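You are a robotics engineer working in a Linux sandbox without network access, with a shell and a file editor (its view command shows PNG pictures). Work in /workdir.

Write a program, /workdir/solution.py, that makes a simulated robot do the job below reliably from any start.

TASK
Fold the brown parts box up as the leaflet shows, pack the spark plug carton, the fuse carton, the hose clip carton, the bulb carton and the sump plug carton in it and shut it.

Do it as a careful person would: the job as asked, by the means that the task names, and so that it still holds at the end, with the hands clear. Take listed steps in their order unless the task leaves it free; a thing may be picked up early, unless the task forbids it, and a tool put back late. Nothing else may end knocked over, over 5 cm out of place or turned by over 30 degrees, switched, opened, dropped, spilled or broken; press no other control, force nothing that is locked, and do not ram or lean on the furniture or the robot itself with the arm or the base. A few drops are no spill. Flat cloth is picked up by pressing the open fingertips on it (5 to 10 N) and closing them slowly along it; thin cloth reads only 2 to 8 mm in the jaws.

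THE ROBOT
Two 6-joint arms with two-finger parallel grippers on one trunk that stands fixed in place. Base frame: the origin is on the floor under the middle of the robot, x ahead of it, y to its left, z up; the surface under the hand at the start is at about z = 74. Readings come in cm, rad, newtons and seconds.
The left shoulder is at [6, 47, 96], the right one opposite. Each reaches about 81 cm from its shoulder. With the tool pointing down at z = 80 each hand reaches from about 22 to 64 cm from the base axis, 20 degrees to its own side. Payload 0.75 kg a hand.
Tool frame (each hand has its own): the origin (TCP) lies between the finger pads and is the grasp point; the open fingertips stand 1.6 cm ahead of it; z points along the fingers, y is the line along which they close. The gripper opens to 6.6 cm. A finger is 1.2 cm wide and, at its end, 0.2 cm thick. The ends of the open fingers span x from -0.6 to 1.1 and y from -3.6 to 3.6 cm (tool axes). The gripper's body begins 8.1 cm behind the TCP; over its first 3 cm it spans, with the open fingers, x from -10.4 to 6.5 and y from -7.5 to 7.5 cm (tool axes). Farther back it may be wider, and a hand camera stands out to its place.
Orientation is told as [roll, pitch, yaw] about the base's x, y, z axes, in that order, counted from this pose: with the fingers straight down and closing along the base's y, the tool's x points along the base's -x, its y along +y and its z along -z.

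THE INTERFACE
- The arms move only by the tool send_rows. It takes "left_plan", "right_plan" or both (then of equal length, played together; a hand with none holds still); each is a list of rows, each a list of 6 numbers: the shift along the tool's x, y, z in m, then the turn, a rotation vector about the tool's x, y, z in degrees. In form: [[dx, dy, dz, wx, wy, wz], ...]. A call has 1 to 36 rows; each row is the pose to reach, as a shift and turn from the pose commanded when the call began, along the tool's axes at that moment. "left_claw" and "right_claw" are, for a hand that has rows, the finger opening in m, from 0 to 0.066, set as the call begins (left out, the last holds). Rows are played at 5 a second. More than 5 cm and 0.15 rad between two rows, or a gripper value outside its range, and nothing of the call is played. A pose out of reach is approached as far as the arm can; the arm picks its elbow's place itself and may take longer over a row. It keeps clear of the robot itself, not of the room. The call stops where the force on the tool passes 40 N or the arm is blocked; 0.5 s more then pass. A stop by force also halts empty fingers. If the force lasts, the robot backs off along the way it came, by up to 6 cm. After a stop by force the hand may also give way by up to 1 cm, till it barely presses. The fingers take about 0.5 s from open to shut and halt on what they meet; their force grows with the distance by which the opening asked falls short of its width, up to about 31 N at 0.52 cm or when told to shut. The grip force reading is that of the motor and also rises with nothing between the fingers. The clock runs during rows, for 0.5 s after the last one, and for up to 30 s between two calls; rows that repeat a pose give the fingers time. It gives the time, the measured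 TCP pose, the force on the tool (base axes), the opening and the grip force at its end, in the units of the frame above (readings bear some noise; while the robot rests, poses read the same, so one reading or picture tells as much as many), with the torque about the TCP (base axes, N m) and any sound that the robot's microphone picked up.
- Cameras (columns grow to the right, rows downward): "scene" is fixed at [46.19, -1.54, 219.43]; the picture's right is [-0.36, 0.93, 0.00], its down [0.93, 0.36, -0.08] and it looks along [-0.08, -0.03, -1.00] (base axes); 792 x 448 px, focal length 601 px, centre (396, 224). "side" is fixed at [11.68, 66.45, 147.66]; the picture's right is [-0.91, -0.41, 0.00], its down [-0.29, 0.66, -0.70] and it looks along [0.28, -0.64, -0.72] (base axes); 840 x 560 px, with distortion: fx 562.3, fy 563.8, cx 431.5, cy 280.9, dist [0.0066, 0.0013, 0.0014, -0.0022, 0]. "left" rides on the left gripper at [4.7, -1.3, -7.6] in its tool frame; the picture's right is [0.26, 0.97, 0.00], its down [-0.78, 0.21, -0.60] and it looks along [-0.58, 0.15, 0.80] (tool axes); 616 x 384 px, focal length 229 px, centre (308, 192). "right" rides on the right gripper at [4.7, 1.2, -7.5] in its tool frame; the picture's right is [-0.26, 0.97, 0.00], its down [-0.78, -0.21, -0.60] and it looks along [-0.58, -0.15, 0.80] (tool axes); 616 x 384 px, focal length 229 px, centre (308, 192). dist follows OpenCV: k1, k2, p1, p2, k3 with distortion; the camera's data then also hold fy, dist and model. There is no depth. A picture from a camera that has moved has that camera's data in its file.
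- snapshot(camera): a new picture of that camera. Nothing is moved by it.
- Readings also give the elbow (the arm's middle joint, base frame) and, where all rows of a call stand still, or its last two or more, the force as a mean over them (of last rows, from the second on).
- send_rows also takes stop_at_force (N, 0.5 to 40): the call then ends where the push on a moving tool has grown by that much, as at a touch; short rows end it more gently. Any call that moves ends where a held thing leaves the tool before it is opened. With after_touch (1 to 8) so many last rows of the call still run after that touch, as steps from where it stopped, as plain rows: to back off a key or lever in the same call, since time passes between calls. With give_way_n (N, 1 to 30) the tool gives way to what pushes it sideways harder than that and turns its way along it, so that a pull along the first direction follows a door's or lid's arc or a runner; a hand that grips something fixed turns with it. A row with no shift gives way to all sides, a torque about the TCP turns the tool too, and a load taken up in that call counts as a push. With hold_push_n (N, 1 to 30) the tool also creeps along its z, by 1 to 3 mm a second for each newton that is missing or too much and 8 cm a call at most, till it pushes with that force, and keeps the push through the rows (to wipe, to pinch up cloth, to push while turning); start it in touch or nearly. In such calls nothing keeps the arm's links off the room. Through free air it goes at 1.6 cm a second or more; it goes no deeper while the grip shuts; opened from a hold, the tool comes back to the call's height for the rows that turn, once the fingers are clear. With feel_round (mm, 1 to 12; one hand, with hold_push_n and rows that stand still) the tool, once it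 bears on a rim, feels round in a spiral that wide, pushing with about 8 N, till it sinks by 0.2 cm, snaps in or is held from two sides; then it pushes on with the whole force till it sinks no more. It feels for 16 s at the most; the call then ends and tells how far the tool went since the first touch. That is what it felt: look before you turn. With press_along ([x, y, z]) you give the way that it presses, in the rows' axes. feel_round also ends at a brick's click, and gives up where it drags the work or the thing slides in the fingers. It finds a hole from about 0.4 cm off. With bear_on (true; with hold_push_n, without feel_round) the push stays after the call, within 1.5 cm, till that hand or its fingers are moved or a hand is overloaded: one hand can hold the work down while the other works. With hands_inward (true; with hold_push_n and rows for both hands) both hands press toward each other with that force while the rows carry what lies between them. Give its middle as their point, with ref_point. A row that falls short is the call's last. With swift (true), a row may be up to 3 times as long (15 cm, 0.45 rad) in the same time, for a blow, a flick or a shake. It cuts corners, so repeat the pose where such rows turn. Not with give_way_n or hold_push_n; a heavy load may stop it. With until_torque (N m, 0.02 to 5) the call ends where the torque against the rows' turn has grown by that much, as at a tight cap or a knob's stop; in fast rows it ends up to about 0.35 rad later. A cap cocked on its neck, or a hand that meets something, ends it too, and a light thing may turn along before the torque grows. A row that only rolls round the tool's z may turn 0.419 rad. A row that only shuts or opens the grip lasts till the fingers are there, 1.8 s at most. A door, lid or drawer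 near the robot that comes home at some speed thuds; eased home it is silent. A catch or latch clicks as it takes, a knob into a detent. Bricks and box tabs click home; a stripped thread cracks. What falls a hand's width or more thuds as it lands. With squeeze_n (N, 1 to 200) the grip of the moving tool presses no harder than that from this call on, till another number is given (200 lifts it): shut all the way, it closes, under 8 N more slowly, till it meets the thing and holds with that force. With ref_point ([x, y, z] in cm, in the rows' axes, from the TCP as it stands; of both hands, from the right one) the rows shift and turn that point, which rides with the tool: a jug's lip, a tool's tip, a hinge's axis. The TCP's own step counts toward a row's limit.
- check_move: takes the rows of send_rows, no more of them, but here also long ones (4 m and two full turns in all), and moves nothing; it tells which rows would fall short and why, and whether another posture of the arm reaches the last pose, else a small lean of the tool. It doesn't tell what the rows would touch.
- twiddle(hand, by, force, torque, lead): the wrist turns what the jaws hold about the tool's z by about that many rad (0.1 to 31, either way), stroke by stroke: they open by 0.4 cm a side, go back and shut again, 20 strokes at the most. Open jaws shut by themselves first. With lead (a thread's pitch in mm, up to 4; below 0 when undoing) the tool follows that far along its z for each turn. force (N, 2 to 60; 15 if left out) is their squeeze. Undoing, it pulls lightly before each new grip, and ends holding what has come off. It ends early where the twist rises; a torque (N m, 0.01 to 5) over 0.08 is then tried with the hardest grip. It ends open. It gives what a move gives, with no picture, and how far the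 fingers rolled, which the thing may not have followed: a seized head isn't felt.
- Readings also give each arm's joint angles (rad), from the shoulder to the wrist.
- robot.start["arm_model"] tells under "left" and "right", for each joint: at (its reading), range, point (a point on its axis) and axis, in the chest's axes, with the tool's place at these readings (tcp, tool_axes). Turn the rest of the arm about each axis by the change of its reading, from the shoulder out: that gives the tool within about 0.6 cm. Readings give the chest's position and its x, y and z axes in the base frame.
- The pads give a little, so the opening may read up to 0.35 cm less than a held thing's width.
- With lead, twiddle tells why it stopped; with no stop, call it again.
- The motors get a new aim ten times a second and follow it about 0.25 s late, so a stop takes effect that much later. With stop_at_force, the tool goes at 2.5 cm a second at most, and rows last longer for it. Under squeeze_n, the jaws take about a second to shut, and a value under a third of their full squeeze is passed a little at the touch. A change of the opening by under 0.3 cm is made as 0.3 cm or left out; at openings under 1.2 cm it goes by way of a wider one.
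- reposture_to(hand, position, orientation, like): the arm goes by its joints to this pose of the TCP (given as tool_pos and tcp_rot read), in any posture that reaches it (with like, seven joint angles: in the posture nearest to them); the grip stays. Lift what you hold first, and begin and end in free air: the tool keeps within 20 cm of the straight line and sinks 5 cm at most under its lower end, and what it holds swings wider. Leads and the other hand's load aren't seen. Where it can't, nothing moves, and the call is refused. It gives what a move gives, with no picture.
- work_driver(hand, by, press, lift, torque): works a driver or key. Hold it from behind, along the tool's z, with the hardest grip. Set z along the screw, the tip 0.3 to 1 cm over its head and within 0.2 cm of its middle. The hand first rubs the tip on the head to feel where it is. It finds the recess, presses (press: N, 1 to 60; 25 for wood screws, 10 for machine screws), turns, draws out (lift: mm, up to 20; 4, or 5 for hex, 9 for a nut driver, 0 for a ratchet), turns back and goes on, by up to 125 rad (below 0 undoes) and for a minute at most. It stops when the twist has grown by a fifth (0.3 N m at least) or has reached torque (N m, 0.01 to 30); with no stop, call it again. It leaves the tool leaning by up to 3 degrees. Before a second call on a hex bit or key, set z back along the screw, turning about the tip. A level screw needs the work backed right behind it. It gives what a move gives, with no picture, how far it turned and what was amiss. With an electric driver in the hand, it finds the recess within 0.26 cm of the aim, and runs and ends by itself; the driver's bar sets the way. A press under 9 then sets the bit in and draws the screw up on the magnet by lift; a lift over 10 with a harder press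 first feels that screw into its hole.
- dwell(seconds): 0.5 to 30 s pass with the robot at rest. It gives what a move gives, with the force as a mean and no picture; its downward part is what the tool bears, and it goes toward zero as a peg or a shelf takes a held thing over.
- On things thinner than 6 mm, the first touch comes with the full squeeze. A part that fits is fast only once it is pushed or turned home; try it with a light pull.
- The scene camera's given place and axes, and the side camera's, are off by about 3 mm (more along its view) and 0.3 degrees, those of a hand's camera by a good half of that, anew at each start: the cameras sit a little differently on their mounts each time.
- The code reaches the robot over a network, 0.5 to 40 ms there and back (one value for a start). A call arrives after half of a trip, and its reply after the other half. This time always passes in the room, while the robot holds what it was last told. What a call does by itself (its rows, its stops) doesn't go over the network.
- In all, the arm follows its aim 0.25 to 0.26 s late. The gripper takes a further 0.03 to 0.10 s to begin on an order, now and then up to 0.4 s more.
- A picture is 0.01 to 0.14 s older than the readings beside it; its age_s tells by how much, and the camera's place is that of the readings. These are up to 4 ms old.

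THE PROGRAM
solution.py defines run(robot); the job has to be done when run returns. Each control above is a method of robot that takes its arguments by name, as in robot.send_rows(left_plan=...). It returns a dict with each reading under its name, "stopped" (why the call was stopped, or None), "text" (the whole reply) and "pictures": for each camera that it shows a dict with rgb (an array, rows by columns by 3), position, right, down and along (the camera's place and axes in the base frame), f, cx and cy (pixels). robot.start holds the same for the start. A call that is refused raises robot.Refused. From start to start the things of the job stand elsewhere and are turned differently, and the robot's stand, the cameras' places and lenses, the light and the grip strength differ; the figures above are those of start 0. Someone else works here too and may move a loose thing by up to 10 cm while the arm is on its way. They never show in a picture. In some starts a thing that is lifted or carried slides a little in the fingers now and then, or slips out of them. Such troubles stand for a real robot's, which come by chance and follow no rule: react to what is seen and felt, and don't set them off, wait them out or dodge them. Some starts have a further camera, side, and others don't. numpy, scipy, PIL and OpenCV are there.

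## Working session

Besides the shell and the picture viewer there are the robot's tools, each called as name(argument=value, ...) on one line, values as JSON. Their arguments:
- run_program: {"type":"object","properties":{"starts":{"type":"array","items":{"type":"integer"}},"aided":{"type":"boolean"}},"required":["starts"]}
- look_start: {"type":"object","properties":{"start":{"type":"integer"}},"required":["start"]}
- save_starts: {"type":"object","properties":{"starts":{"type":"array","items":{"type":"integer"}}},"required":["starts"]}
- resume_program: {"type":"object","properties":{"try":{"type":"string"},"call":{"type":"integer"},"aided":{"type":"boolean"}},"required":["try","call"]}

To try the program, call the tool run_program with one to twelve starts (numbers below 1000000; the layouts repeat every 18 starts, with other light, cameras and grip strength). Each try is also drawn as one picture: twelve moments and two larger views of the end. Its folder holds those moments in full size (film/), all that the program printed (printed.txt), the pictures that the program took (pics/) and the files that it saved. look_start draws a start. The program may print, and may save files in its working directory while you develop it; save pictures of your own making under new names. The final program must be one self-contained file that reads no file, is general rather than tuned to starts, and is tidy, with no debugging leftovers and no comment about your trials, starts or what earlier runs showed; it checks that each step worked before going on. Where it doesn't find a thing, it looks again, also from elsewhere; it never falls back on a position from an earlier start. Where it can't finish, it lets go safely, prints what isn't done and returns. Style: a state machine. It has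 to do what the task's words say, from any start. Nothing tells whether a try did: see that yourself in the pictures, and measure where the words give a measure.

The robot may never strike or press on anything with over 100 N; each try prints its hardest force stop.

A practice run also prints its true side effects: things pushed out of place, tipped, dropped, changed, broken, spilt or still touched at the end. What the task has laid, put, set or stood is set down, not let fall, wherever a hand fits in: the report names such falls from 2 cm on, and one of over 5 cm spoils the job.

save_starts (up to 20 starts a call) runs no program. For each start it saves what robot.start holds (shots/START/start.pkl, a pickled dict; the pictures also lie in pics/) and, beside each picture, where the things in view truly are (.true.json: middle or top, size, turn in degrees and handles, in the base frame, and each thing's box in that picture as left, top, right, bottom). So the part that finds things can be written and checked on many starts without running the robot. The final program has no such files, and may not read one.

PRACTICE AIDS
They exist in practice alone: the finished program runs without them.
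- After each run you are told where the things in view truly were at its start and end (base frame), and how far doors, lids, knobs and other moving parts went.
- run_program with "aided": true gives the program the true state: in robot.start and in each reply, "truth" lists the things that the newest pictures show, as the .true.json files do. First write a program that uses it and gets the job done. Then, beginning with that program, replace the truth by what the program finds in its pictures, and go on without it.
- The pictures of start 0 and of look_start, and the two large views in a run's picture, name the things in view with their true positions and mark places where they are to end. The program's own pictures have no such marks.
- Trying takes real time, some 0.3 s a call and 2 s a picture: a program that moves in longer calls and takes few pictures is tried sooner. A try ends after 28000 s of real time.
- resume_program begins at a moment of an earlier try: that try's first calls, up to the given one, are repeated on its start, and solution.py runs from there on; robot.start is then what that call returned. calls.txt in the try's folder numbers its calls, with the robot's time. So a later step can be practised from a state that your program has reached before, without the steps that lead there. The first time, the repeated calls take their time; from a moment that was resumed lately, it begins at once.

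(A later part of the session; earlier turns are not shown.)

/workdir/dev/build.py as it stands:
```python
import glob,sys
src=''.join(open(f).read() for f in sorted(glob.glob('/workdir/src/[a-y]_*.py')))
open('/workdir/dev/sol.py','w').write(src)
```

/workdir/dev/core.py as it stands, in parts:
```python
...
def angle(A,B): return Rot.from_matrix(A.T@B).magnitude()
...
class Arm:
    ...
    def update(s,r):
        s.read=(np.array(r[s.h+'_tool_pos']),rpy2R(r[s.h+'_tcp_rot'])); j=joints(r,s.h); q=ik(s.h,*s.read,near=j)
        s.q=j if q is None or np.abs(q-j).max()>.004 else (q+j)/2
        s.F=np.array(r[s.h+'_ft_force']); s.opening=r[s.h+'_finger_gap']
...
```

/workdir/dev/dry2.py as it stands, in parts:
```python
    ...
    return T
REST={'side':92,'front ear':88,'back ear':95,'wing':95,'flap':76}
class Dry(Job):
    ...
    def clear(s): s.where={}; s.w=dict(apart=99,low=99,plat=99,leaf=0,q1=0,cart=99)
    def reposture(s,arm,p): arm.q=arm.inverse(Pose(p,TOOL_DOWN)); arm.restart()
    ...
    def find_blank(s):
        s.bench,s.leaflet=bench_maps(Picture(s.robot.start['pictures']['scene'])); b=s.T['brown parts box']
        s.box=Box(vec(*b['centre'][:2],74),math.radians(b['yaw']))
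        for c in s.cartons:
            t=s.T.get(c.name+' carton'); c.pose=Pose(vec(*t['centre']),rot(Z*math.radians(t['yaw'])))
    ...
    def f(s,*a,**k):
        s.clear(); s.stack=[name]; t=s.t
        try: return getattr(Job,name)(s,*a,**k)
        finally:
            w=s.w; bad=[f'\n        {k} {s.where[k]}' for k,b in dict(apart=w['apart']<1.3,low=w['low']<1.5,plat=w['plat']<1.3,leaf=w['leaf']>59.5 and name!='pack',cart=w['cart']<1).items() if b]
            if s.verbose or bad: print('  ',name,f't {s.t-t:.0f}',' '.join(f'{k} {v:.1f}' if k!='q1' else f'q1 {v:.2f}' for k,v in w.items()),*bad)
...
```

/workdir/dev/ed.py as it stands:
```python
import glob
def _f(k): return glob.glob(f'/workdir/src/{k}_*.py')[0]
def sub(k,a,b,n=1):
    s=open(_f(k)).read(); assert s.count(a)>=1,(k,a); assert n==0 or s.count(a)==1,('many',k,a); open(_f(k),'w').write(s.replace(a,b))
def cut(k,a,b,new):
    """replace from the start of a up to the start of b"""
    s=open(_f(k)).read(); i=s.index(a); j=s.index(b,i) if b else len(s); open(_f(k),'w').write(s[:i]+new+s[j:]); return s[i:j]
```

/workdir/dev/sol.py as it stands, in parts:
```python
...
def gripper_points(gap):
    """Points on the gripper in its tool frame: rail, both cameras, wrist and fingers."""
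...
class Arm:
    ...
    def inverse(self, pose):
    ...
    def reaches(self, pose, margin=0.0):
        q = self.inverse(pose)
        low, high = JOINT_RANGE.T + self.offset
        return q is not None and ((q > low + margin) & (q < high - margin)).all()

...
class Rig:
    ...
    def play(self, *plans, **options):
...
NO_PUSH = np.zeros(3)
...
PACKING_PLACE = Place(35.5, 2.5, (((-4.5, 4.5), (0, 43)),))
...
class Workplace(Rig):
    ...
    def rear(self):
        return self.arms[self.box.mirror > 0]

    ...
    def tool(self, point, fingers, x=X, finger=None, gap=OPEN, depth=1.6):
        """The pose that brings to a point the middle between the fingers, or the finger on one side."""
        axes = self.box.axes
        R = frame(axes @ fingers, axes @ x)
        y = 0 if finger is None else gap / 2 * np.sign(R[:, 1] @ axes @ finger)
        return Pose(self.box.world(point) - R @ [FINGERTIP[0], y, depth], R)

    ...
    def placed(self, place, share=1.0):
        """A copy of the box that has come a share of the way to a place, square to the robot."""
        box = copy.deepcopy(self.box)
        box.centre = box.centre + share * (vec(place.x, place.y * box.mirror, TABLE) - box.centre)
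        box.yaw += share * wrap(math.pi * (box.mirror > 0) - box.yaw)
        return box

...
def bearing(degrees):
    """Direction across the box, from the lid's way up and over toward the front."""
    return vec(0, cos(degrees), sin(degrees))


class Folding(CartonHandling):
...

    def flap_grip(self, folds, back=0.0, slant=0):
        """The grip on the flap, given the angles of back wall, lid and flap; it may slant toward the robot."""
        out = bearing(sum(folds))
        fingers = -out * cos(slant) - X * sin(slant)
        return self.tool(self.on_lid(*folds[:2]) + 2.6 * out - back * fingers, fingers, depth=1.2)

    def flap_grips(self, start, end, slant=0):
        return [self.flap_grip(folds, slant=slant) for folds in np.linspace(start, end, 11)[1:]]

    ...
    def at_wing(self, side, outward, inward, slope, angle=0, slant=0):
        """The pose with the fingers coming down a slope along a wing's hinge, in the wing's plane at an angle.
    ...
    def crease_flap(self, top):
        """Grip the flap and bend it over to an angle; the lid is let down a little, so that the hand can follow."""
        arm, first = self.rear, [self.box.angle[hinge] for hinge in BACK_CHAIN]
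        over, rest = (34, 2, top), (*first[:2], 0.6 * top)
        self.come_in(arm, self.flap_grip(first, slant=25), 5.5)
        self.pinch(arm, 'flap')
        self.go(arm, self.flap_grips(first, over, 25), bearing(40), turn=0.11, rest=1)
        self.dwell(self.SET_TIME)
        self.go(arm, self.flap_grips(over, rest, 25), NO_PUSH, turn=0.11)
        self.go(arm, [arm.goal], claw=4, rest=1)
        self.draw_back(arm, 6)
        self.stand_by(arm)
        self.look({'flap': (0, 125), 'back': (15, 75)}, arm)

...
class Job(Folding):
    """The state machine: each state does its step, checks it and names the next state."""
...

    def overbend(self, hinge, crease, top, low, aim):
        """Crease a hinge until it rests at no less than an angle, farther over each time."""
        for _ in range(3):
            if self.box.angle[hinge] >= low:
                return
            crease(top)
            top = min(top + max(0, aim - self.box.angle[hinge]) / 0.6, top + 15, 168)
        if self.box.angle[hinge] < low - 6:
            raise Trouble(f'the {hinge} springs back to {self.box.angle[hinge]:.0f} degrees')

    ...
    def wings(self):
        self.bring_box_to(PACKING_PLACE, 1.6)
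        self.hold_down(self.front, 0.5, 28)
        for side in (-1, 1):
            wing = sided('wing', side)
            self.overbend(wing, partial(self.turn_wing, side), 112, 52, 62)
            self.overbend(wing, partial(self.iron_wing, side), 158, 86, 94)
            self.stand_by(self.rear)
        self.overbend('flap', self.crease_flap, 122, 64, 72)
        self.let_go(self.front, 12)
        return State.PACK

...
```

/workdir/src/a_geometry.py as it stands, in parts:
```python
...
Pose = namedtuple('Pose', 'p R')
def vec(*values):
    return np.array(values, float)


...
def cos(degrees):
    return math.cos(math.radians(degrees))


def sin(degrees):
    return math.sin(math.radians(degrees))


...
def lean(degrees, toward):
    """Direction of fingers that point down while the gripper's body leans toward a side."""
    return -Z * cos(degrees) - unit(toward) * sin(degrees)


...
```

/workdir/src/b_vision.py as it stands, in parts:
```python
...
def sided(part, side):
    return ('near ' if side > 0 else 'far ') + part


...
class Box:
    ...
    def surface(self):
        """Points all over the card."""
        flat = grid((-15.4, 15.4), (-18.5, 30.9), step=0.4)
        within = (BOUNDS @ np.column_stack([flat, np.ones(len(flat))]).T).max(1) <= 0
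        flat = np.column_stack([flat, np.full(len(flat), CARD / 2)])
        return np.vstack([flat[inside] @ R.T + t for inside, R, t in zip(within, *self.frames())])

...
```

View /workdir/runs/086_start73/film.png

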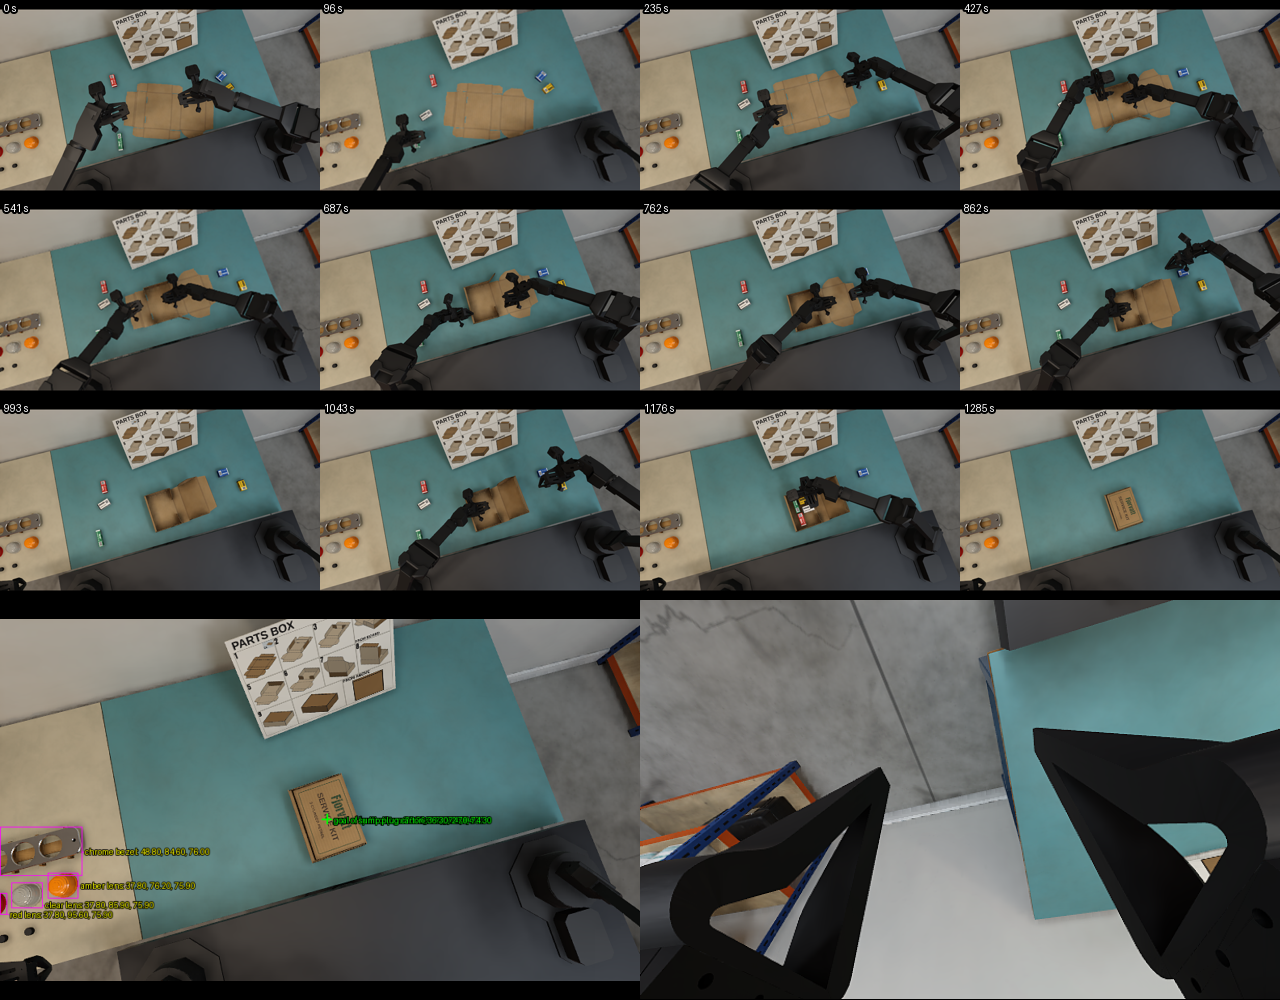

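```bash
cd /workdir/dev; cat > t_flap2.py <<'E'
from dry2 import *
import itertools
n=int(sys.argv[1])
g=Dry(n); g.stack=['wings']
for a in g.arms: g.reposture(a,vec(20,66*a.side,104))
g.find_blank(); base=g.placed(PACKING_PLACE)
def pts(p,gap): return p.p+gripper_points(gap)@p.R.T
body=gripper_points(0.2)[:,2]<-3.5
for slant in (-25,-12,0,10,25,35,45,55):
  for hy,ht in ((0.5,28),(-1,34)):
    out=[]
    for dx,dy,dyaw in ((0,0,0),(1.6,1.6,0),(-1.6,-1.6,0),(1.6,-1.6,4),(-1.6,1.6,-4)):
        g.box=copy.deepcopy(base); g.box.centre=g.box.centre+vec(dx,dy,0); g.box.yaw+=math.radians(dyaw)
        g.box.angle.update({'front':90,'top':90,'inner':90})
        for s in (1,-1): g.box.angle.update({sided('side',s):90,sided('wing',s):92,sided('front ear',s):90,sided('back ear',s):92})
        H=pts(g.tool((0,hy,0.4),lean(ht,-Y)),0)
        q5=9;ok=True;ap={};bx={}
        for first in ((24,0,5),(30,2,15),(43,12,20)):
            for p in [g.flap_grip(first,8,slant)]+g.flap_grips(first,(34,2,122),slant):
                q=g.rear.inverse(p)
                if q is None or not g.rear.reaches(p,0.05): ok=False; continue
                q5=min(q5,q[4])
        for top in (122,137):
            p=g.flap_grip((34,2,top),slant=slant); P=pts(p,.2); ap[top]=cdist(P,H).min()
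            g.box.angle.update(back=34,lid=2,flap=top); bx[top]=cdist(P[body],g.box.surface()).min()
        out.append((q5,ok,ap[122],ap[137],bx[122],bx[137]))
    print(slant,hy,ht,np.array2string(np.min(out,0),precision=2))
E
python t_flap2.py 1; python t_flap2.py 0 | head -4; grep -n "def surface" -A14 ../src/b_*.py; grep -n "def lean" -A5 ../src/a_*.py
```

```text
-25 0.5 28 [1.13 0.   4.09 0.89 1.88 0.98]
-25 -1 34 [1.13 0.   5.63 3.25 1.88 0.98]
-12 0.5 28 [0.87 0.   2.28 0.3  2.74 1.65]
-12 -1 34 [0.87 0.   3.31 0.17 2.74 1.65]
0 0.5 28 [0.61 0.   2.27 0.29 3.33 2.02]
0 -1 34 [0.61 0.   3.33 0.24 3.33 2.02]
10 0.5 28 [0.39 0.   2.28 0.25 2.84 1.73]
10 -1 34 [0.39 0.   3.3  0.13 2.84 1.73]
25 0.5 28 [0.12 0.   3.3  0.53 0.83 0.06]
25 -1 34 [0.12 0.   5.23 2.53 0.83 0.06]
35 0.5 28 [0.07 0.   3.08 0.28 0.36 0.36]
35 -1 34 [0.07 0.   4.84 1.6  0.36 0.36]
45 0.5 28 [0.42 0.   3.06 0.5  0.16 0.1 ]
45 -1 34 [0.42 0.   4.88 1.68 0.16 0.1 ]
55 0.5 28 [0.64 0.   3.93 1.74 0.27 0.15]
55 -1 34 [0.64 0.   6.18 3.91 0.27 0.15]
-25 0.5 28 [1.13 0.   4.09 0.89 1.88 0.98]
-25 -1 34 [1.13 0.   5.63 3.25 1.88 0.98]
-12 0.5 28 [0.87 0.   2.28 0.3  2.74 1.65]
-12 -1 34 [0.87 0.   3.31 0.17 2.74 1.65]
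242:    def surface(self):
243-        """Points all over the card."""
244-        flat = grid((-15.4, 15.4), (-18.5, 30.9), step=0.4)
245-        within = (BOUNDS @ np.column_stack([flat, np.ones(len(flat))]).T).max(1) <= 0
246-        flat = np.column_stack([flat, np.full(len(flat), CARD / 2)])
247-        return np.vstack([flat[inside] @ R.T + t for inside, R, t in zip(within, *self.frames())])
248-
249-    def shadow(self, eye):
250-        """The panels' outlines as they fall on the table when seen from a point."""
251-        for panel, R, t in zip(PANELS.values(), *self.frames()):
252-            rays = np.insert(panel.outline, 2, CARD / 2, 1) @ R.T + t - eye
253-            yield eye + rays * (TABLE - eye[2]) / rays[:, 2:]
254-
255-    def contour(self, picture):
256-        """The rims that show against the room (free) or against card well behind them."""
78:def lean(degrees, toward):
79-    """Direction of fingers that point down while the gripper's body leans toward a side."""
80-    return -Z * cos(degrees) - unit(toward) * sin(degrees)
81-
82-
83-def grid(*spans, step):
```

```bash
cd /workdir/dev; cat > t_flap3.py <<'E'
from dry2 import *
np.set_printoptions(precision=2)
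n=int(sys.argv[1])
g=Dry(n); g.stack=['wings']
for a in g.arms: g.reposture(a,vec(20,66*a.side,104))
g.find_blank(); base=g.placed(PACKING_PLACE)
for slant in (-12,0,10,18,25,45,55):
    print('slant',slant)
    for dx,dy,dyaw in ((0,0,0),(1.6,1.6,4),(-1.6,-1.6,-4),(1.6,-1.6,4),(-1.6,1.6,-4)):
        g.box=copy.deepcopy(base); g.box.centre=g.box.centre+vec(dx,dy,0); g.box.yaw+=math.radians(dyaw)
        s=''
        for first in ((24,0,5),(43,12,20)):
            Q=[g.rear.inverse(p) for p in [g.flap_grip(first,8,slant)]+g.flap_grips(first,(34,2,122),slant)]
            if any(q is None for q in Q): s+=' far@%s'%[i for i,q in enumerate(Q) if q is None]; Q=[q for q in Q if q is not None]
            Q=np.array(Q); s+=f' | q2 {Q[:,1].max():.2f} q3 {Q[:,2].min():.2f}..{Q[:,2].max():.2f} q4 {Q[:,3].min():.1f}..{Q[:,3].max():.1f} q5 {Q[:,4].min():.2f}..{Q[:,4].max():.2f} q6 {Q[:,5].min():.1f}..{Q[:,5].max():.1f}'
        print('  ',dx,dy,s)
E
python t_flap3.py 1
```

```text
slant -12
   0 0  | q2 1.19 q3 0.65..2.11 q4 -0.6..1.0 q5 0.99..2.40 q6 -0.8..1.0 | q2 1.19 q3 0.65..1.59 q4 -0.6..0.3 q5 1.31..2.40 q6 0.5..1.0
   1.6 1.6  far@[10] | q2 1.15 q3 0.57..1.90 q4 -0.5..1.0 q5 1.07..2.27 q6 -0.7..0.9 far@[9, 10] | q2 1.12 q3 0.55..1.40 q4 -0.5..0.3 q5 1.40..2.27 q6 0.4..0.8
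   -1.6 -1.6  | q2 1.05 q3 0.94..2.29 q4 -0.4..1.1 q5 0.91..2.30 q6 -0.9..1.1 | q2 1.05 q3 0.94..1.76 q4 -0.4..0.3 q5 1.24..2.30 q6 0.5..1.1
   1.6 -1.6  | q2 1.18 q3 0.65..1.93 q4 -0.7..1.0 q5 1.10..2.34 q6 -0.8..0.9 | q2 1.18 q3 0.65..1.50 q4 -0.7..0.3 q5 1.37..2.34 q6 0.4..0.8
   -1.6 1.6  | q2 1.19 q3 0.64..2.28 q4 -0.4..1.2 q5 0.87..2.45 q6 -0.9..1.1 | q2 1.19 q3 0.64..1.66 q4 -0.4..0.3 q5 1.26..2.45 q6 0.6..1.1
slant 0
   0 0  | q2 1.07 q3 0.89..2.30 q4 -0.6..1.3 q5 0.73..2.21 q6 -1.0..1.0 | q2 1.07 q3 0.89..1.74 q4 -0.6..0.2 q5 1.10..2.21 q6 0.6..1.0
   1.6 1.6  | q2 1.20 q3 0.62..2.10 q4 -0.8..1.2 q5 0.81..2.26 q6 -0.9..0.9 | q2 1.20 q3 0.62..1.58 q4 -0.8..0.2 q5 1.16..2.26 q6 0.5..0.9
   -1.6 -1.6  | q2 0.97 q3 1.08..2.49 q4 -0.5..1.4 q5 0.66..2.16 q6 -1.1..1.1 | q2 0.97 q3 1.08..1.88 q4 -0.5..0.2 q5 1.05..2.16 q6 0.7..1.1
   1.6 -1.6  | q2 1.05 q3 0.93..2.11 q4 -0.7..1.1 q5 0.83..2.13 q6 -0.9..0.9 | q2 1.05 q3 0.93..1.67 q4 -0.7..0.2 q5 1.13..2.13 q6 0.4..0.9
   -1.6 1.6  | q2 1.09 q3 0.83..2.50 q4 -0.6..1.5 q5 0.61..2.29 q6 -1.1..1.1 | q2 1.09 q3 0.83..1.79 q4 -0.6..0.2 q5 1.07..2.29 q6 0.7..1.1
slant 10
   0 0  | q2 0.98 q3 1.07..2.49 q4 -0.7..1.6 q5 0.50..2.06 q6 -1.2..1.1 | q2 0.98 q3 1.07..1.87 q4 -0.7..0.1 q5 0.93..2.06 q6 0.7..1.0
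   1.6 1.6  | q2 1.07 q3 0.89..2.30 q4 -0.8..1.4 q5 0.58..2.07 q6 -1.1..1.0 | q2 1.07 q3 0.89..1.74 q4 -0.8..0.1 q5 0.97..2.07 q6 0.6..0.9
   -1.6 -1.6  | q2 0.91 q3 1.21..2.67 q4 -0.6..1.7 q5 0.44..2.05 q6 -1.3..1.2 | q2 0.91 q3 1.21..1.99 q4 -0.6..0.0 q5 0.91..2.05 q6 0.9..1.1
   1.6 -1.6  | q2 0.95 q3 1.12..2.29 q4 -0.8..1.4 q5 0.59..1.97 q6 -1.1..1.0 | q2 0.95 q3 1.12..1.81 q4 -0.8..0.1 q5 0.94..1.97 q6 0.5..0.9
   -1.6 1.6  | q2 1.02 q3 0.99..2.68 q4 -0.6..1.8 q5 0.39..2.15 q6 -1.3..1.2 | q2 1.02 q3 0.99..1.91 q4 -0.6..0.0 q5 0.93..2.15 q6 0.9..1.1
slant 18
   0 0  | q2 0.92 q3 1.20..2.64 q4 -0.8..1.9 q5 0.31..1.95 q6 -1.3..1.2 | q2 0.92 q3 1.20..1.99 q4 -0.8..-0.1 q5 0.81..1.95 q6 0.9..1.1
   1.6 1.6  | q2 0.98 q3 1.07..2.45 q4 -0.9..1.7 q5 0.38..1.94 q6 -1.2..1.1 | q2 0.98 q3 1.07..1.87 q4 -0.9..-0.0 q5 0.83..1.94 q6 0.7..1.0
   -1.6 -1.6  | q2 0.86 q3 1.32..2.81 q4 -0.7..2.1 q5 0.25..1.96 q6 -1.4..1.3 | q2 0.86 q3 1.32..2.08 q4 -0.7..-0.1 q5 0.81..1.96 q6 1.1..1.2
   1.6 -1.6  | q2 0.89 q3 1.27..2.44 q4 -0.9..1.6 q5 0.39..1.86 q6 -1.2..1.1 | q2 0.89 q3 1.27..1.95 q4 -0.9..0.0 q5 0.79..1.86 q6 0.7..1.0
   -1.6 1.6  | q2 0.96 q3 1.12..2.82 q4 -0.7..2.2 q5 0.22..2.05 q6 -1.5..1.3 | q2 0.96 q3 1.12..2.00 q4 -0.7..-0.2 q5 0.85..2.05 q6 1.0..1.2
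slant 25
   0 0  | q2 0.87 q3 1.32..2.75 q4 -0.9..2.2 q5 0.14..1.87 q6 -1.5..1.3 | q2 0.87 q3 1.32..2.08 q4 -0.9..-0.3 q5 0.73..1.87 q6 1.0..1.2
   1.6 1.6  | q2 0.92 q3 1.21..2.58 q4 -0.9..2.0 q5 0.20..1.84 q6 -1.4..1.2 | q2 0.92 q3 1.21..1.98 q4 -0.9..-0.2 q5 0.72..1.84 q6 0.9..1.1
   -1.6 -1.6  | q2 0.83 q3 1.41..2.93 q4 -0.8..2.5 q5 0.14..1.89 q6 -1.7..1.5 | q2 0.83 q3 1.41..2.16 q4 -0.8..-0.4 q5 0.76..1.89 q6 1.1..1.4
   1.6 -1.6  | q2 0.84 q3 1.39..2.57 q4 -0.9..1.9 q5 0.21..1.77 q6 -1.4..1.2 | q2 0.84 q3 1.39..2.06 q4 -0.9..-0.1 q5 0.68..1.77 q6 0.8..1.1
   -1.6 1.6  | q2 0.91 q3 1.23..2.92 q4 -0.8..2.8 q5 0.19..1.97 q6 -1.8..1.7 | q2 0.91 q3 1.23..2.07 q4 -0.8..-0.4 q5 0.80..1.97 q6 1.1..1.4
slant 45
   0 0  | q2 0.76 q3 1.63..2.99 q4 -3.1..2.9 q5 0.47..1.65 q6 -2.5..3.1 | q2 0.76 q3 1.63..2.29 q4 -1.1..-1.0 q5 0.71..1.65 q6 1.2..2.0
   1.6 1.6  | q2 0.79 q3 1.57..2.84 q4 -3.0..3.0 q5 0.38..1.59 q6 -2.4..3.1 | q2 0.79 q3 1.57..2.24 q4 -1.2..-1.0 q5 0.62..1.59 q6 1.1..1.8
   -1.6 -1.6  | q2 0.73 q3 1.69..3.12 q4 -3.0..-1.0 q5 0.57..1.69 q6 -2.6..3.0 | q2 0.73 q3 1.69..2.33 q4 -1.1..-0.9 q5 0.81..1.69 q6 1.2..2.1
   1.6 -1.6  | q2 0.72 q3 1.72..2.87 q4 -2.5..3.1 q5 0.37..1.54 q6 -3.0..2.4 | q2 0.72 q3 1.72..2.33 q4 -1.2..-1.0 q5 0.57..1.54 q6 1.2..1.9
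   -1.6 1.6  | q2 0.80 q3 1.53..3.04 q4 -2.8..-0.9 q5 0.59..1.75 q6 -2.7..3.0 | q2 0.80 q3 1.53..2.22 q4 -1.1..-0.9 q5 0.85..1.75 q6 1.2..2.1
slant 55
   0 0  | q2 0.71 q3 1.78..2.99 q4 -2.8..-1.2 q5 0.75..1.60 q6 -3.1..2.7 | q2 0.71 q3 1.78..2.36 q4 -1.4..-1.2 q5 0.82..1.56 q6 1.3..2.3
   1.6 1.6  | q2 0.74 q3 1.73..2.88 q4 -3.1..-1.3 q5 0.66..1.50 q6 -3.1..2.7 | q2 0.74 q3 1.73..2.33 q4 -1.5..-1.3 q5 0.72..1.50 q6 1.2..2.3
   -1.6 -1.6  | q2 0.70 q3 1.82..3.04 q4 -2.5..-1.1 q5 0.84..1.62 q6 -3.1..2.8 | q2 0.70 q3 1.82..2.37 q4 -1.3..-1.1 q5 0.93..1.62 q6 1.3..2.4
   1.6 -1.6  | q2 0.68 q3 1.87..2.93 q4 -3.1..2.9 q5 0.66..1.52 q6 -3.0..2.8 | q2 0.68 q3 1.87..2.43 q4 -1.6..-1.3 q5 0.68..1.47 q6 1.3..2.3
   -1.6 1.6  | q2 0.76 q3 1.68..2.94 q4 -2.4..-1.1 q5 0.84..1.66 q6 -2.7..3.1 | q2 0.76 q3 1.68..2.26 q4 -1.3..-1.1 q5 0.96..1.66 q6 1.3..2.4
```

```bash
cd /workdir/dev; cat > e1.py <<'E'
from ed import *
sub('f','''    def flap_grip(self, folds, back=0.0, slant=0):
        """The grip on the flap, given the angles of back wall, lid and flap; it may slant toward the robot."""
        out = bearing(sum(folds))
''','''    def flap_grip(self, folds, back=0.0, askew=False):
        """The grip on the flap, given the angles of back wall, lid and flap.

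        Askew, it slants toward the robot as far as keeps the wrist bent, but within its range.
        """
        out, slant = bearing(sum(folds)), askew * np.interp(sum(folds), (50, 90), (8, 24))
''')
sub('f','''    def flap_grips(self, start, end, slant=0):
        return [self.flap_grip(folds, slant=slant) for folds in np.linspace(start, end, 11)[1:]]''','''    def flap_grips(self, start, end, askew=False):
        return [self.flap_grip(folds, askew=askew) for folds in np.linspace(start, end, 11)[1:]]''')
sub('f','self.flap_grip(first, slant=25), 5.5)','self.flap_grip(first, askew=True), 5.5)')
sub('f','self.flap_grips(first, over, 25), bearing(40)','self.flap_grips(first, over, askew=True), bearing(40)')
sub('f','self.flap_grips(over, rest, 25), NO_PUSH','self.flap_grips(over, rest, askew=True), NO_PUSH')
sub('g','''    def overbend(self, hinge, crease, top, low, aim):
        """Crease a hinge until it rests at no less than an angle, farther over each time."""''','''    def overbend(self, hinge, crease, top, low, aim, most=168):
        """Crease a hinge until it rests at no less than an angle, farther over each time if there is room."""''')
sub('g','top + 15, 168)','top + 15, most)')
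sub('g',"self.overbend('flap', self.crease_flap, 122, 64, 72)","self.overbend('flap', self.crease_flap, 122, 56, 72, most=122)  # beyond that, the hands would meet")
E
python e1.py; python build.py; cat > t_wings2.py <<'E'
from dry2 import *
import itertools
n=int(sys.argv[1])
for (back,lid),(dx,dy,dyaw) in itertools.product(((24,0),(30,3),(36,6),(43,12),(52,14)),((0,0,0),(1.6,1.6,4),(-1.6,-1.6,-4),(1.6,-1.6,-4),(-1.6,1.6,4))):
    g=Dry(n); g.stack=['wings']
    for a in g.arms: g.reposture(a,vec(20,66*a.side,104))
    g.find_blank(); g.box=g.placed(PACKING_PLACE); g.box.centre=g.box.centre+vec(dx,dy,0); g.box.yaw+=math.radians(dyaw)
    g.box.angle.update(back=back,lid=lid,flap=10)
    g.bring_box_to=lambda *a:None
    def look(ranges=None,viewer=None):
        for h in ranges or {}:
            if 'wing' in h: g.box.angle[h]=62 if ranges[h][1]==120 else 94
            if h=='flap': g.box.angle[h]=70
        return g.box.angle
    g.look=look
    log=[]; play=g.play
    def spy(*plans,**o):
        g.clear(); play(*plans,**o)
        p=plans[0]; Q=np.array(p.rows)
        who=[f.name for f in traceback.extract_stack() if 'sol.py' in f.filename and f.name not in('go','swing','overbend','wings')]
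        log.append((Q[:,4].min(),Q[:,4].max(),g.w['apart'],g.w['low'],'/'.join(who)))
    g.play=spy
    try: Job.wings(g)
    except Trouble as t: print('  ',t)
    a=min(log,key=lambda l:l[0]); b=max(log,key=lambda l:l[1]); c=min(log,key=lambda l:l[2]); d=min(log,key=lambda l:l[3])
    print(back,lid,dx,dy,f'q5min {a[0]:.2f} {a[4]} | max {b[1]:.2f} {b[4]} | apart {c[2]:.1f} {c[4]} | low {d[3]:.1f} {d[4]}')
E
python t_wings2.py 1
```

```text
24 0 0 0 q5min 0.07 turn_wing/come_in | max 1.88 crease_flap | apart 3.4 crease_flap | low 3.4 iron_wing
24 0 1.6 1.6 q5min 0.07 turn_wing/come_in | max 1.85 crease_flap | apart 3.4 crease_flap | low 3.4 iron_wing
   the right arm cannot reach [19.0, -21.0, 83.0]
24 0 -1.6 -1.6 q5min 0.25 turn_wing/come_in | max 1.48 hold_down | apart 13.4 turn_wing | low 3.4 iron_wing
   the right arm cannot reach [23.0, -20.0, 82.0]
24 0 1.6 -1.6 q5min 0.20 turn_wing/come_in | max 1.48 hold_down | apart 13.4 turn_wing | low 3.4 iron_wing
24 0 -1.6 1.6 q5min 0.05 turn_wing/come_in | max 1.86 crease_flap | apart 3.4 crease_flap | low 3.4 iron_wing
30 3 0 0 q5min 0.15 turn_wing/come_in | max 1.88 crease_flap | apart 3.4 crease_flap | low 4.6 hold_down
30 3 1.6 1.6 q5min 0.15 turn_wing/come_in | max 1.85 crease_flap | apart 3.4 crease_flap | low 4.6 hold_down
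30 3 -1.6 -1.6 q5min 0.21 turn_wing/come_in | max 1.90 crease_flap | apart 3.4 crease_flap | low 4.6 hold_down
30 3 1.6 -1.6 q5min 0.17 turn_wing/come_in | max 1.89 crease_flap | apart 3.4 crease_flap | low 4.6 hold_down
30 3 -1.6 1.6 q5min 0.14 turn_wing/come_in | max 1.86 crease_flap | apart 3.4 crease_flap | low 4.6 hold_down
36 6 0 0 q5min 0.23 turn_wing/come_in | max 1.88 crease_flap | apart 3.4 crease_flap | low 4.6 hold_down
36 6 1.6 1.6 q5min 0.23 turn_wing/come_in | max 1.86 turn_wing/come_in | apart 3.4 crease_flap | low 4.6 hold_down
36 6 -1.6 -1.6 q5min 0.28 turn_wing/come_in | max 1.90 crease_flap | apart 3.4 crease_flap | low 4.6 hold_down
36 6 1.6 -1.6 q5min 0.25 turn_wing/come_in | max 1.89 crease_flap | apart 3.4 crease_flap | low 4.6 hold_down
36 6 -1.6 1.6 q5min 0.22 turn_wing/come_in | max 1.86 crease_flap | apart 3.4 crease_flap | low 4.6 hold_down
43 12 0 0 q5min 0.33 turn_wing/come_in | max 1.88 crease_flap | apart 3.4 crease_flap | low 4.6 hold_down
   the right arm cannot reach [54.0, -15.0, 94.0]
43 12 1.6 1.6 q5min 0.48 hold_down | max 1.49 hold_down/stand_by | apart 21.8 hold_down | low 4.6 hold_down
43 12 -1.6 -1.6 q5min 0.29 iron_wing/come_in | max 1.90 crease_flap | apart 3.4 crease_flap | low 4.6 hold_down
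43 12 1.6 -1.6 q5min 0.34 turn_wing/come_in | max 1.89 crease_flap | apart 3.4 crease_flap | low 4.6 hold_down
43 12 -1.6 1.6 q5min 0.32 turn_wing/come_in | max 1.86 crease_flap | apart 3.4 crease_flap | low 4.6 hold_down
52 14 0 0 q5min 0.41 turn_wing/come_in | max 2.09 crease_flap/draw_back | apart 3.2 crease_flap | low 4.6 hold_down
   the right arm cannot reach [54.0, -13.0, 96.0]
52 14 1.6 1.6 q5min 0.48 hold_down | max 1.50 hold_down/stand_by | apart 22.6 hold_down | low 4.6 hold_down
52 14 -1.6 -1.6 q5min 0.45 turn_wing/come_in | max 2.10 crease_flap/draw_back | apart 3.2 crease_flap | low 4.6 hold_down
52 14 1.6 -1.6 q5min 0.42 turn_wing/come_in | max 2.11 crease_flap/draw_back | apart 3.2 crease_flap | low 4.6 hold_down
52 14 -1.6 1.6 q5min 0.40 turn_wing/come_in | max 2.08 crease_flap/draw_back | apart 3.2 crease_flap | low 4.6 hold_down
```

```bash
cd /workdir/dev; (time python t_all.py sol) 2>&1 | tail -20; grep -n "def bench_maps" -A32 ../src/b_*.py
```

```text
1032/ side hose clip none True False [53.6, 25.1, 75.2]
1036/ scene hose clip none True False [35.3, 41.6, 75.2]
1042/ scene hose clip none True False [49.1, 33.7, 75.2]
1042/ side hose clip none True False [49.1, 33.7, 75.2]
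1044/ scene hose clip none True False [42.0, 37.2, 75.2]
1046/ scene hose clip none True False [54.2, 31.7, 75.2]
1052/ scene hose clip none True False [43.1, 39.2, 75.2]
1055/ scene hose clip FALSE True [42.7 29.3 75.2] [41.3, 27.8, 75.2]
1056/ side hose clip FALSE True [59.3 27.4 75.2] [59.1, 25.3, 75.2]
1059/ scene hose clip none True False [45.3, 48.1, 75.2]
1063/ scene hose clip none True False [41.5, 34.2, 75.2]
1071/ scene hose clip none True False [42.2, 33.8, 75.2]
13/ scene hose clip none True False [21.8, 28.9, 75.2]
6/ scene hose clip none True False [53.6, 25.1, 75.2]
8/ scene hose clip none True False [43.1, 39.2, 75.2]
[(('scene', 'FALSE', True), 1), (('scene', 'none', True), 14), (('scene', 'ok', True), 83), (('side', 'FALSE', True), 2), (('side', 'none', True), 2), (('side', 'ok', True), 94)]

real	4m31.836s
user	4m24.977s
sys	0m0.752s
108:def bench_maps(picture):
109-    """Maps of the bench top in front of the leaflet, and of the leaflet that leans at its far edge."""
110-    table = cv2.morphologyEx((picture.from_above('table') > 0.5).astype(np.uint8), cv2.MORPH_OPEN, disc(1.5))
111-    outlines, _ = cv2.findContours(table, cv2.RETR_EXTERNAL, cv2.CHAIN_APPROX_SIMPLE)
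112-    pieces = [outline for outline in outlines if cv2.contourArea(outline) * MAP_CELL ** 2 > 150]
113-    if not pieces:
114-        raise Trouble('the bench top is not in view')
115-    top = cv2.fillConvexPoly(np.zeros_like(table), cv2.convexHull(np.vstack(pieces)), 1)
116-    top = np.maximum.accumulate(top[::-1], 0)[::-1] * (MAP_X >= PLATFORM_EDGE)[:, None]  # the arms hide near corners
117-    paper = (picture.from_above('white') > 0.5) & (MAP_X > 52)[:, None] & (cv2.erode(top, disc(2)) > 0)
118-    leaflet = np.maximum.accumulate(large_patches(paper), 0)
119-    return (cv2.erode(top & ~leaflet, disc(1.0)) > 0), leaflet
120-
121-
122-def fingertip_pixels(pictures, expected):
123-    """Where the open fingers' tip corners show in a hand camera's pictures."""
124-    light = np.max([picture.light for picture in pictures], 0)
125-    found = []
126-    for side, pixel in zip((-1, 1), expected):
127-        patch = cv2.getRectSubPix(light, (33, 33), tuple(map(float, pixel)))
128-        patch = np.exp(cv2.resize(patch, (165, 165), interpolation=cv2.INTER_CUBIC))
129-        finger, ground = np.percentile(patch, (6, 65))
130-        rows, columns = np.nonzero(patch < finger + 0.4 * (ground - finger))
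131-        tip = np.argmax(-side * 0.5 * columns - 0.87 * rows)
132-        found.append(pixel + (vec(columns[tip], rows[tip]) - 82) / 5)
133-    return np.array(found)
134-
135-
136-# ---------------------------------------------------------------- the box
137-
138-CARD = 0.3
139-Panel = namedtuple('Panel', 'parent pivot axis outline')
140-
```

```bash
cd /workdir/dev; cat > t_wing3.py <<'E'
from dry2 import *
np.set_printoptions(precision=2)
g=Dry(1); g.stack=['wings']
for a in g.arms: g.reposture(a,vec(20,66*a.side,104))
g.find_blank(); base=g.placed(PACKING_PLACE)
offs=[(0,0,0)]+[(a,b,c) for a in(-1,1) for b in (-1.1,1.1) for c in (-3,3)]
def test(poses):
    Q=[g.rear.inverse(p) for p in poses]
    return min(q[4] if g.rear.reaches(p,0.04) else -1 for p,q in zip(poses,Q))
def back(p,d): return Pose(p.p-d*p.R[:,2],p.R)
for side in (-1,1):
  print('side',side)
  for b,l in ((24,0),(30,3),(36,6),(43,12),(52,14)):
    s=f'{b} {l}: '
    for slope,slant,skew in ((55,20,36),(62,20,36),(55,28,36),(55,12,36),(55,20,50),(45,20,36),(45,28,36)):
        r=[]
        for dx,dy,dyaw in offs:
            g.box=copy.deepcopy(base); g.box.centre=g.box.centre+vec(dx,dy,0); g.box.yaw+=math.radians(dyaw); g.box.angle.update(back=b,lid=l)
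            grip=lambda a:g.at_wing(side,3*cos(a),3*sin(a),slope,max(a,skew),slant)
            r.append(test([back(grip(0),d) for d in (8,4,0)]+[grip(a) for a in range(10,113,17)]+[back(grip(67),8)]))
        s+=f' {min(r):5.2f}'
    s+='  iron'
    for extra in (-2,4,10):
        r=[]
        for dx,dy,dyaw in offs:
            g.box=copy.deepcopy(base); g.box.centre=g.box.centre+vec(dx,dy,0); g.box.yaw+=math.radians(dyaw); g.box.angle.update(back=b,lid=l)
            ast=lambda o:g.at_wing(side,o,1,b+l+extra)
            r.append(test([back(ast(5.2),d) for d in (8,4,0)]+[ast(0),ast(-3.4),back(ast(3.5),8)]))
        s+=f' {min(r):5.2f}'
    print(s)
E
python t_wing3.py; grep -n "def bring_box_to" -A25 ../src/[de]_*.py
```

```text
side -1
24 0:   0.64  0.75 -1.00  0.63  0.64  0.54  0.55  iron  1.09  0.98  0.88
30 3:   0.70  0.81 -1.00  0.68  0.70  0.58  0.60  iron  0.91  0.82  0.74
36 6:   0.75  0.87 -1.00  0.72  0.75  0.62 -1.00  iron  0.77  0.71  0.69
43 12:   0.81 -1.00 -1.00  0.76  0.81  0.67 -1.00  iron  0.70  0.73  0.79
52 14:  -1.00 -1.00 -1.00  0.80 -1.00  0.70 -1.00  iron  0.81  0.89  0.99
side 1
24 0:  -1.00  0.20 -1.00  0.05  0.15 -1.00 -1.00  iron  1.12  0.98  0.84
30 3:   0.11  0.29  0.23  0.09  0.24 -1.00 -1.00  iron  0.87  0.68  0.51
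36 6:   0.20  0.37  0.30  0.16  0.32 -1.00 -1.00  iron  0.53  0.39  0.30
43 12:   0.30  0.46  0.40  0.25  0.42  0.07 -1.00  iron  0.30  0.36  0.47
52 14:   0.38  0.54  0.47  0.33  0.49  0.14  0.23  iron  0.50  0.62  0.75
../src/e_cartons.py:187:    def bring_box_to(self, place, slack=1.0):
../src/e_cartons.py-188-        """Clear the way and slide the box to a place."""
../src/e_cartons.py-189-        for _ in range(4):
../src/e_cartons.py-190-            self.clear_room(place)
../src/e_cartons.py-191-            if self.is_at(place, slack):
../src/e_cartons.py-192-                return
../src/e_cartons.py-193-            self.drag_box(place)
../src/e_cartons.py-194-        if not self.is_at(place, 2 * slack):
../src/e_cartons.py-195-            raise Trouble('the box does not slide to its place')
../src/e_cartons.py-196-
../src/e_cartons.py-197-    def lies_inside(self, carton):
../src/e_cartons.py-198-        local = self.box.local(carton.points())
../src/e_cartons.py-199-        return abs(local[:, 0]).max() < 9.2 and -5.2 < local[:, 1].min() and local[:, 1].max() < 6.9
../src/e_cartons.py-200-
../src/e_cartons.py-201-    def cartons_show(self):
../src/e_cartons.py-202-        """Whether the cartons' colours can be seen from above inside the box."""
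../src/e_cartons.py-203-        picture = self.scene_picture()
../src/e_cartons.py-204-        pixels = picture.project(self.box.world(grid((-8, 8), (-4.5, 5.5), (2.5, 2.6), step=0.5)))[None]
../src/e_cartons.py-205-        return sum(picture.sample(colour, pixels).mean() for colour in ('green', 'red', 'blue')) > 0.02
../src/e_cartons.py-206-
../src/e_cartons.py-207-    def slot(self, carton):
../src/e_cartons.py-208-        """A carton's pose in the box; in the back row, midway between what stands before and behind it."""
../src/e_cartons.py-209-        x, y, along, _ = SLOTS[carton.name]
../src/e_cartons.py-210-        if along is Y:
../src/e_cartons.py-211-            things = self.box.local(np.vstack([self.box.surface()] + [each.points() for each in self.packed]))
../src/e_cartons.py-212-            lane = things[(abs(things[:, 0] - x) < carton.size[1] / 2 + 0.3) & (things[:, 2] > 1), 1]
```

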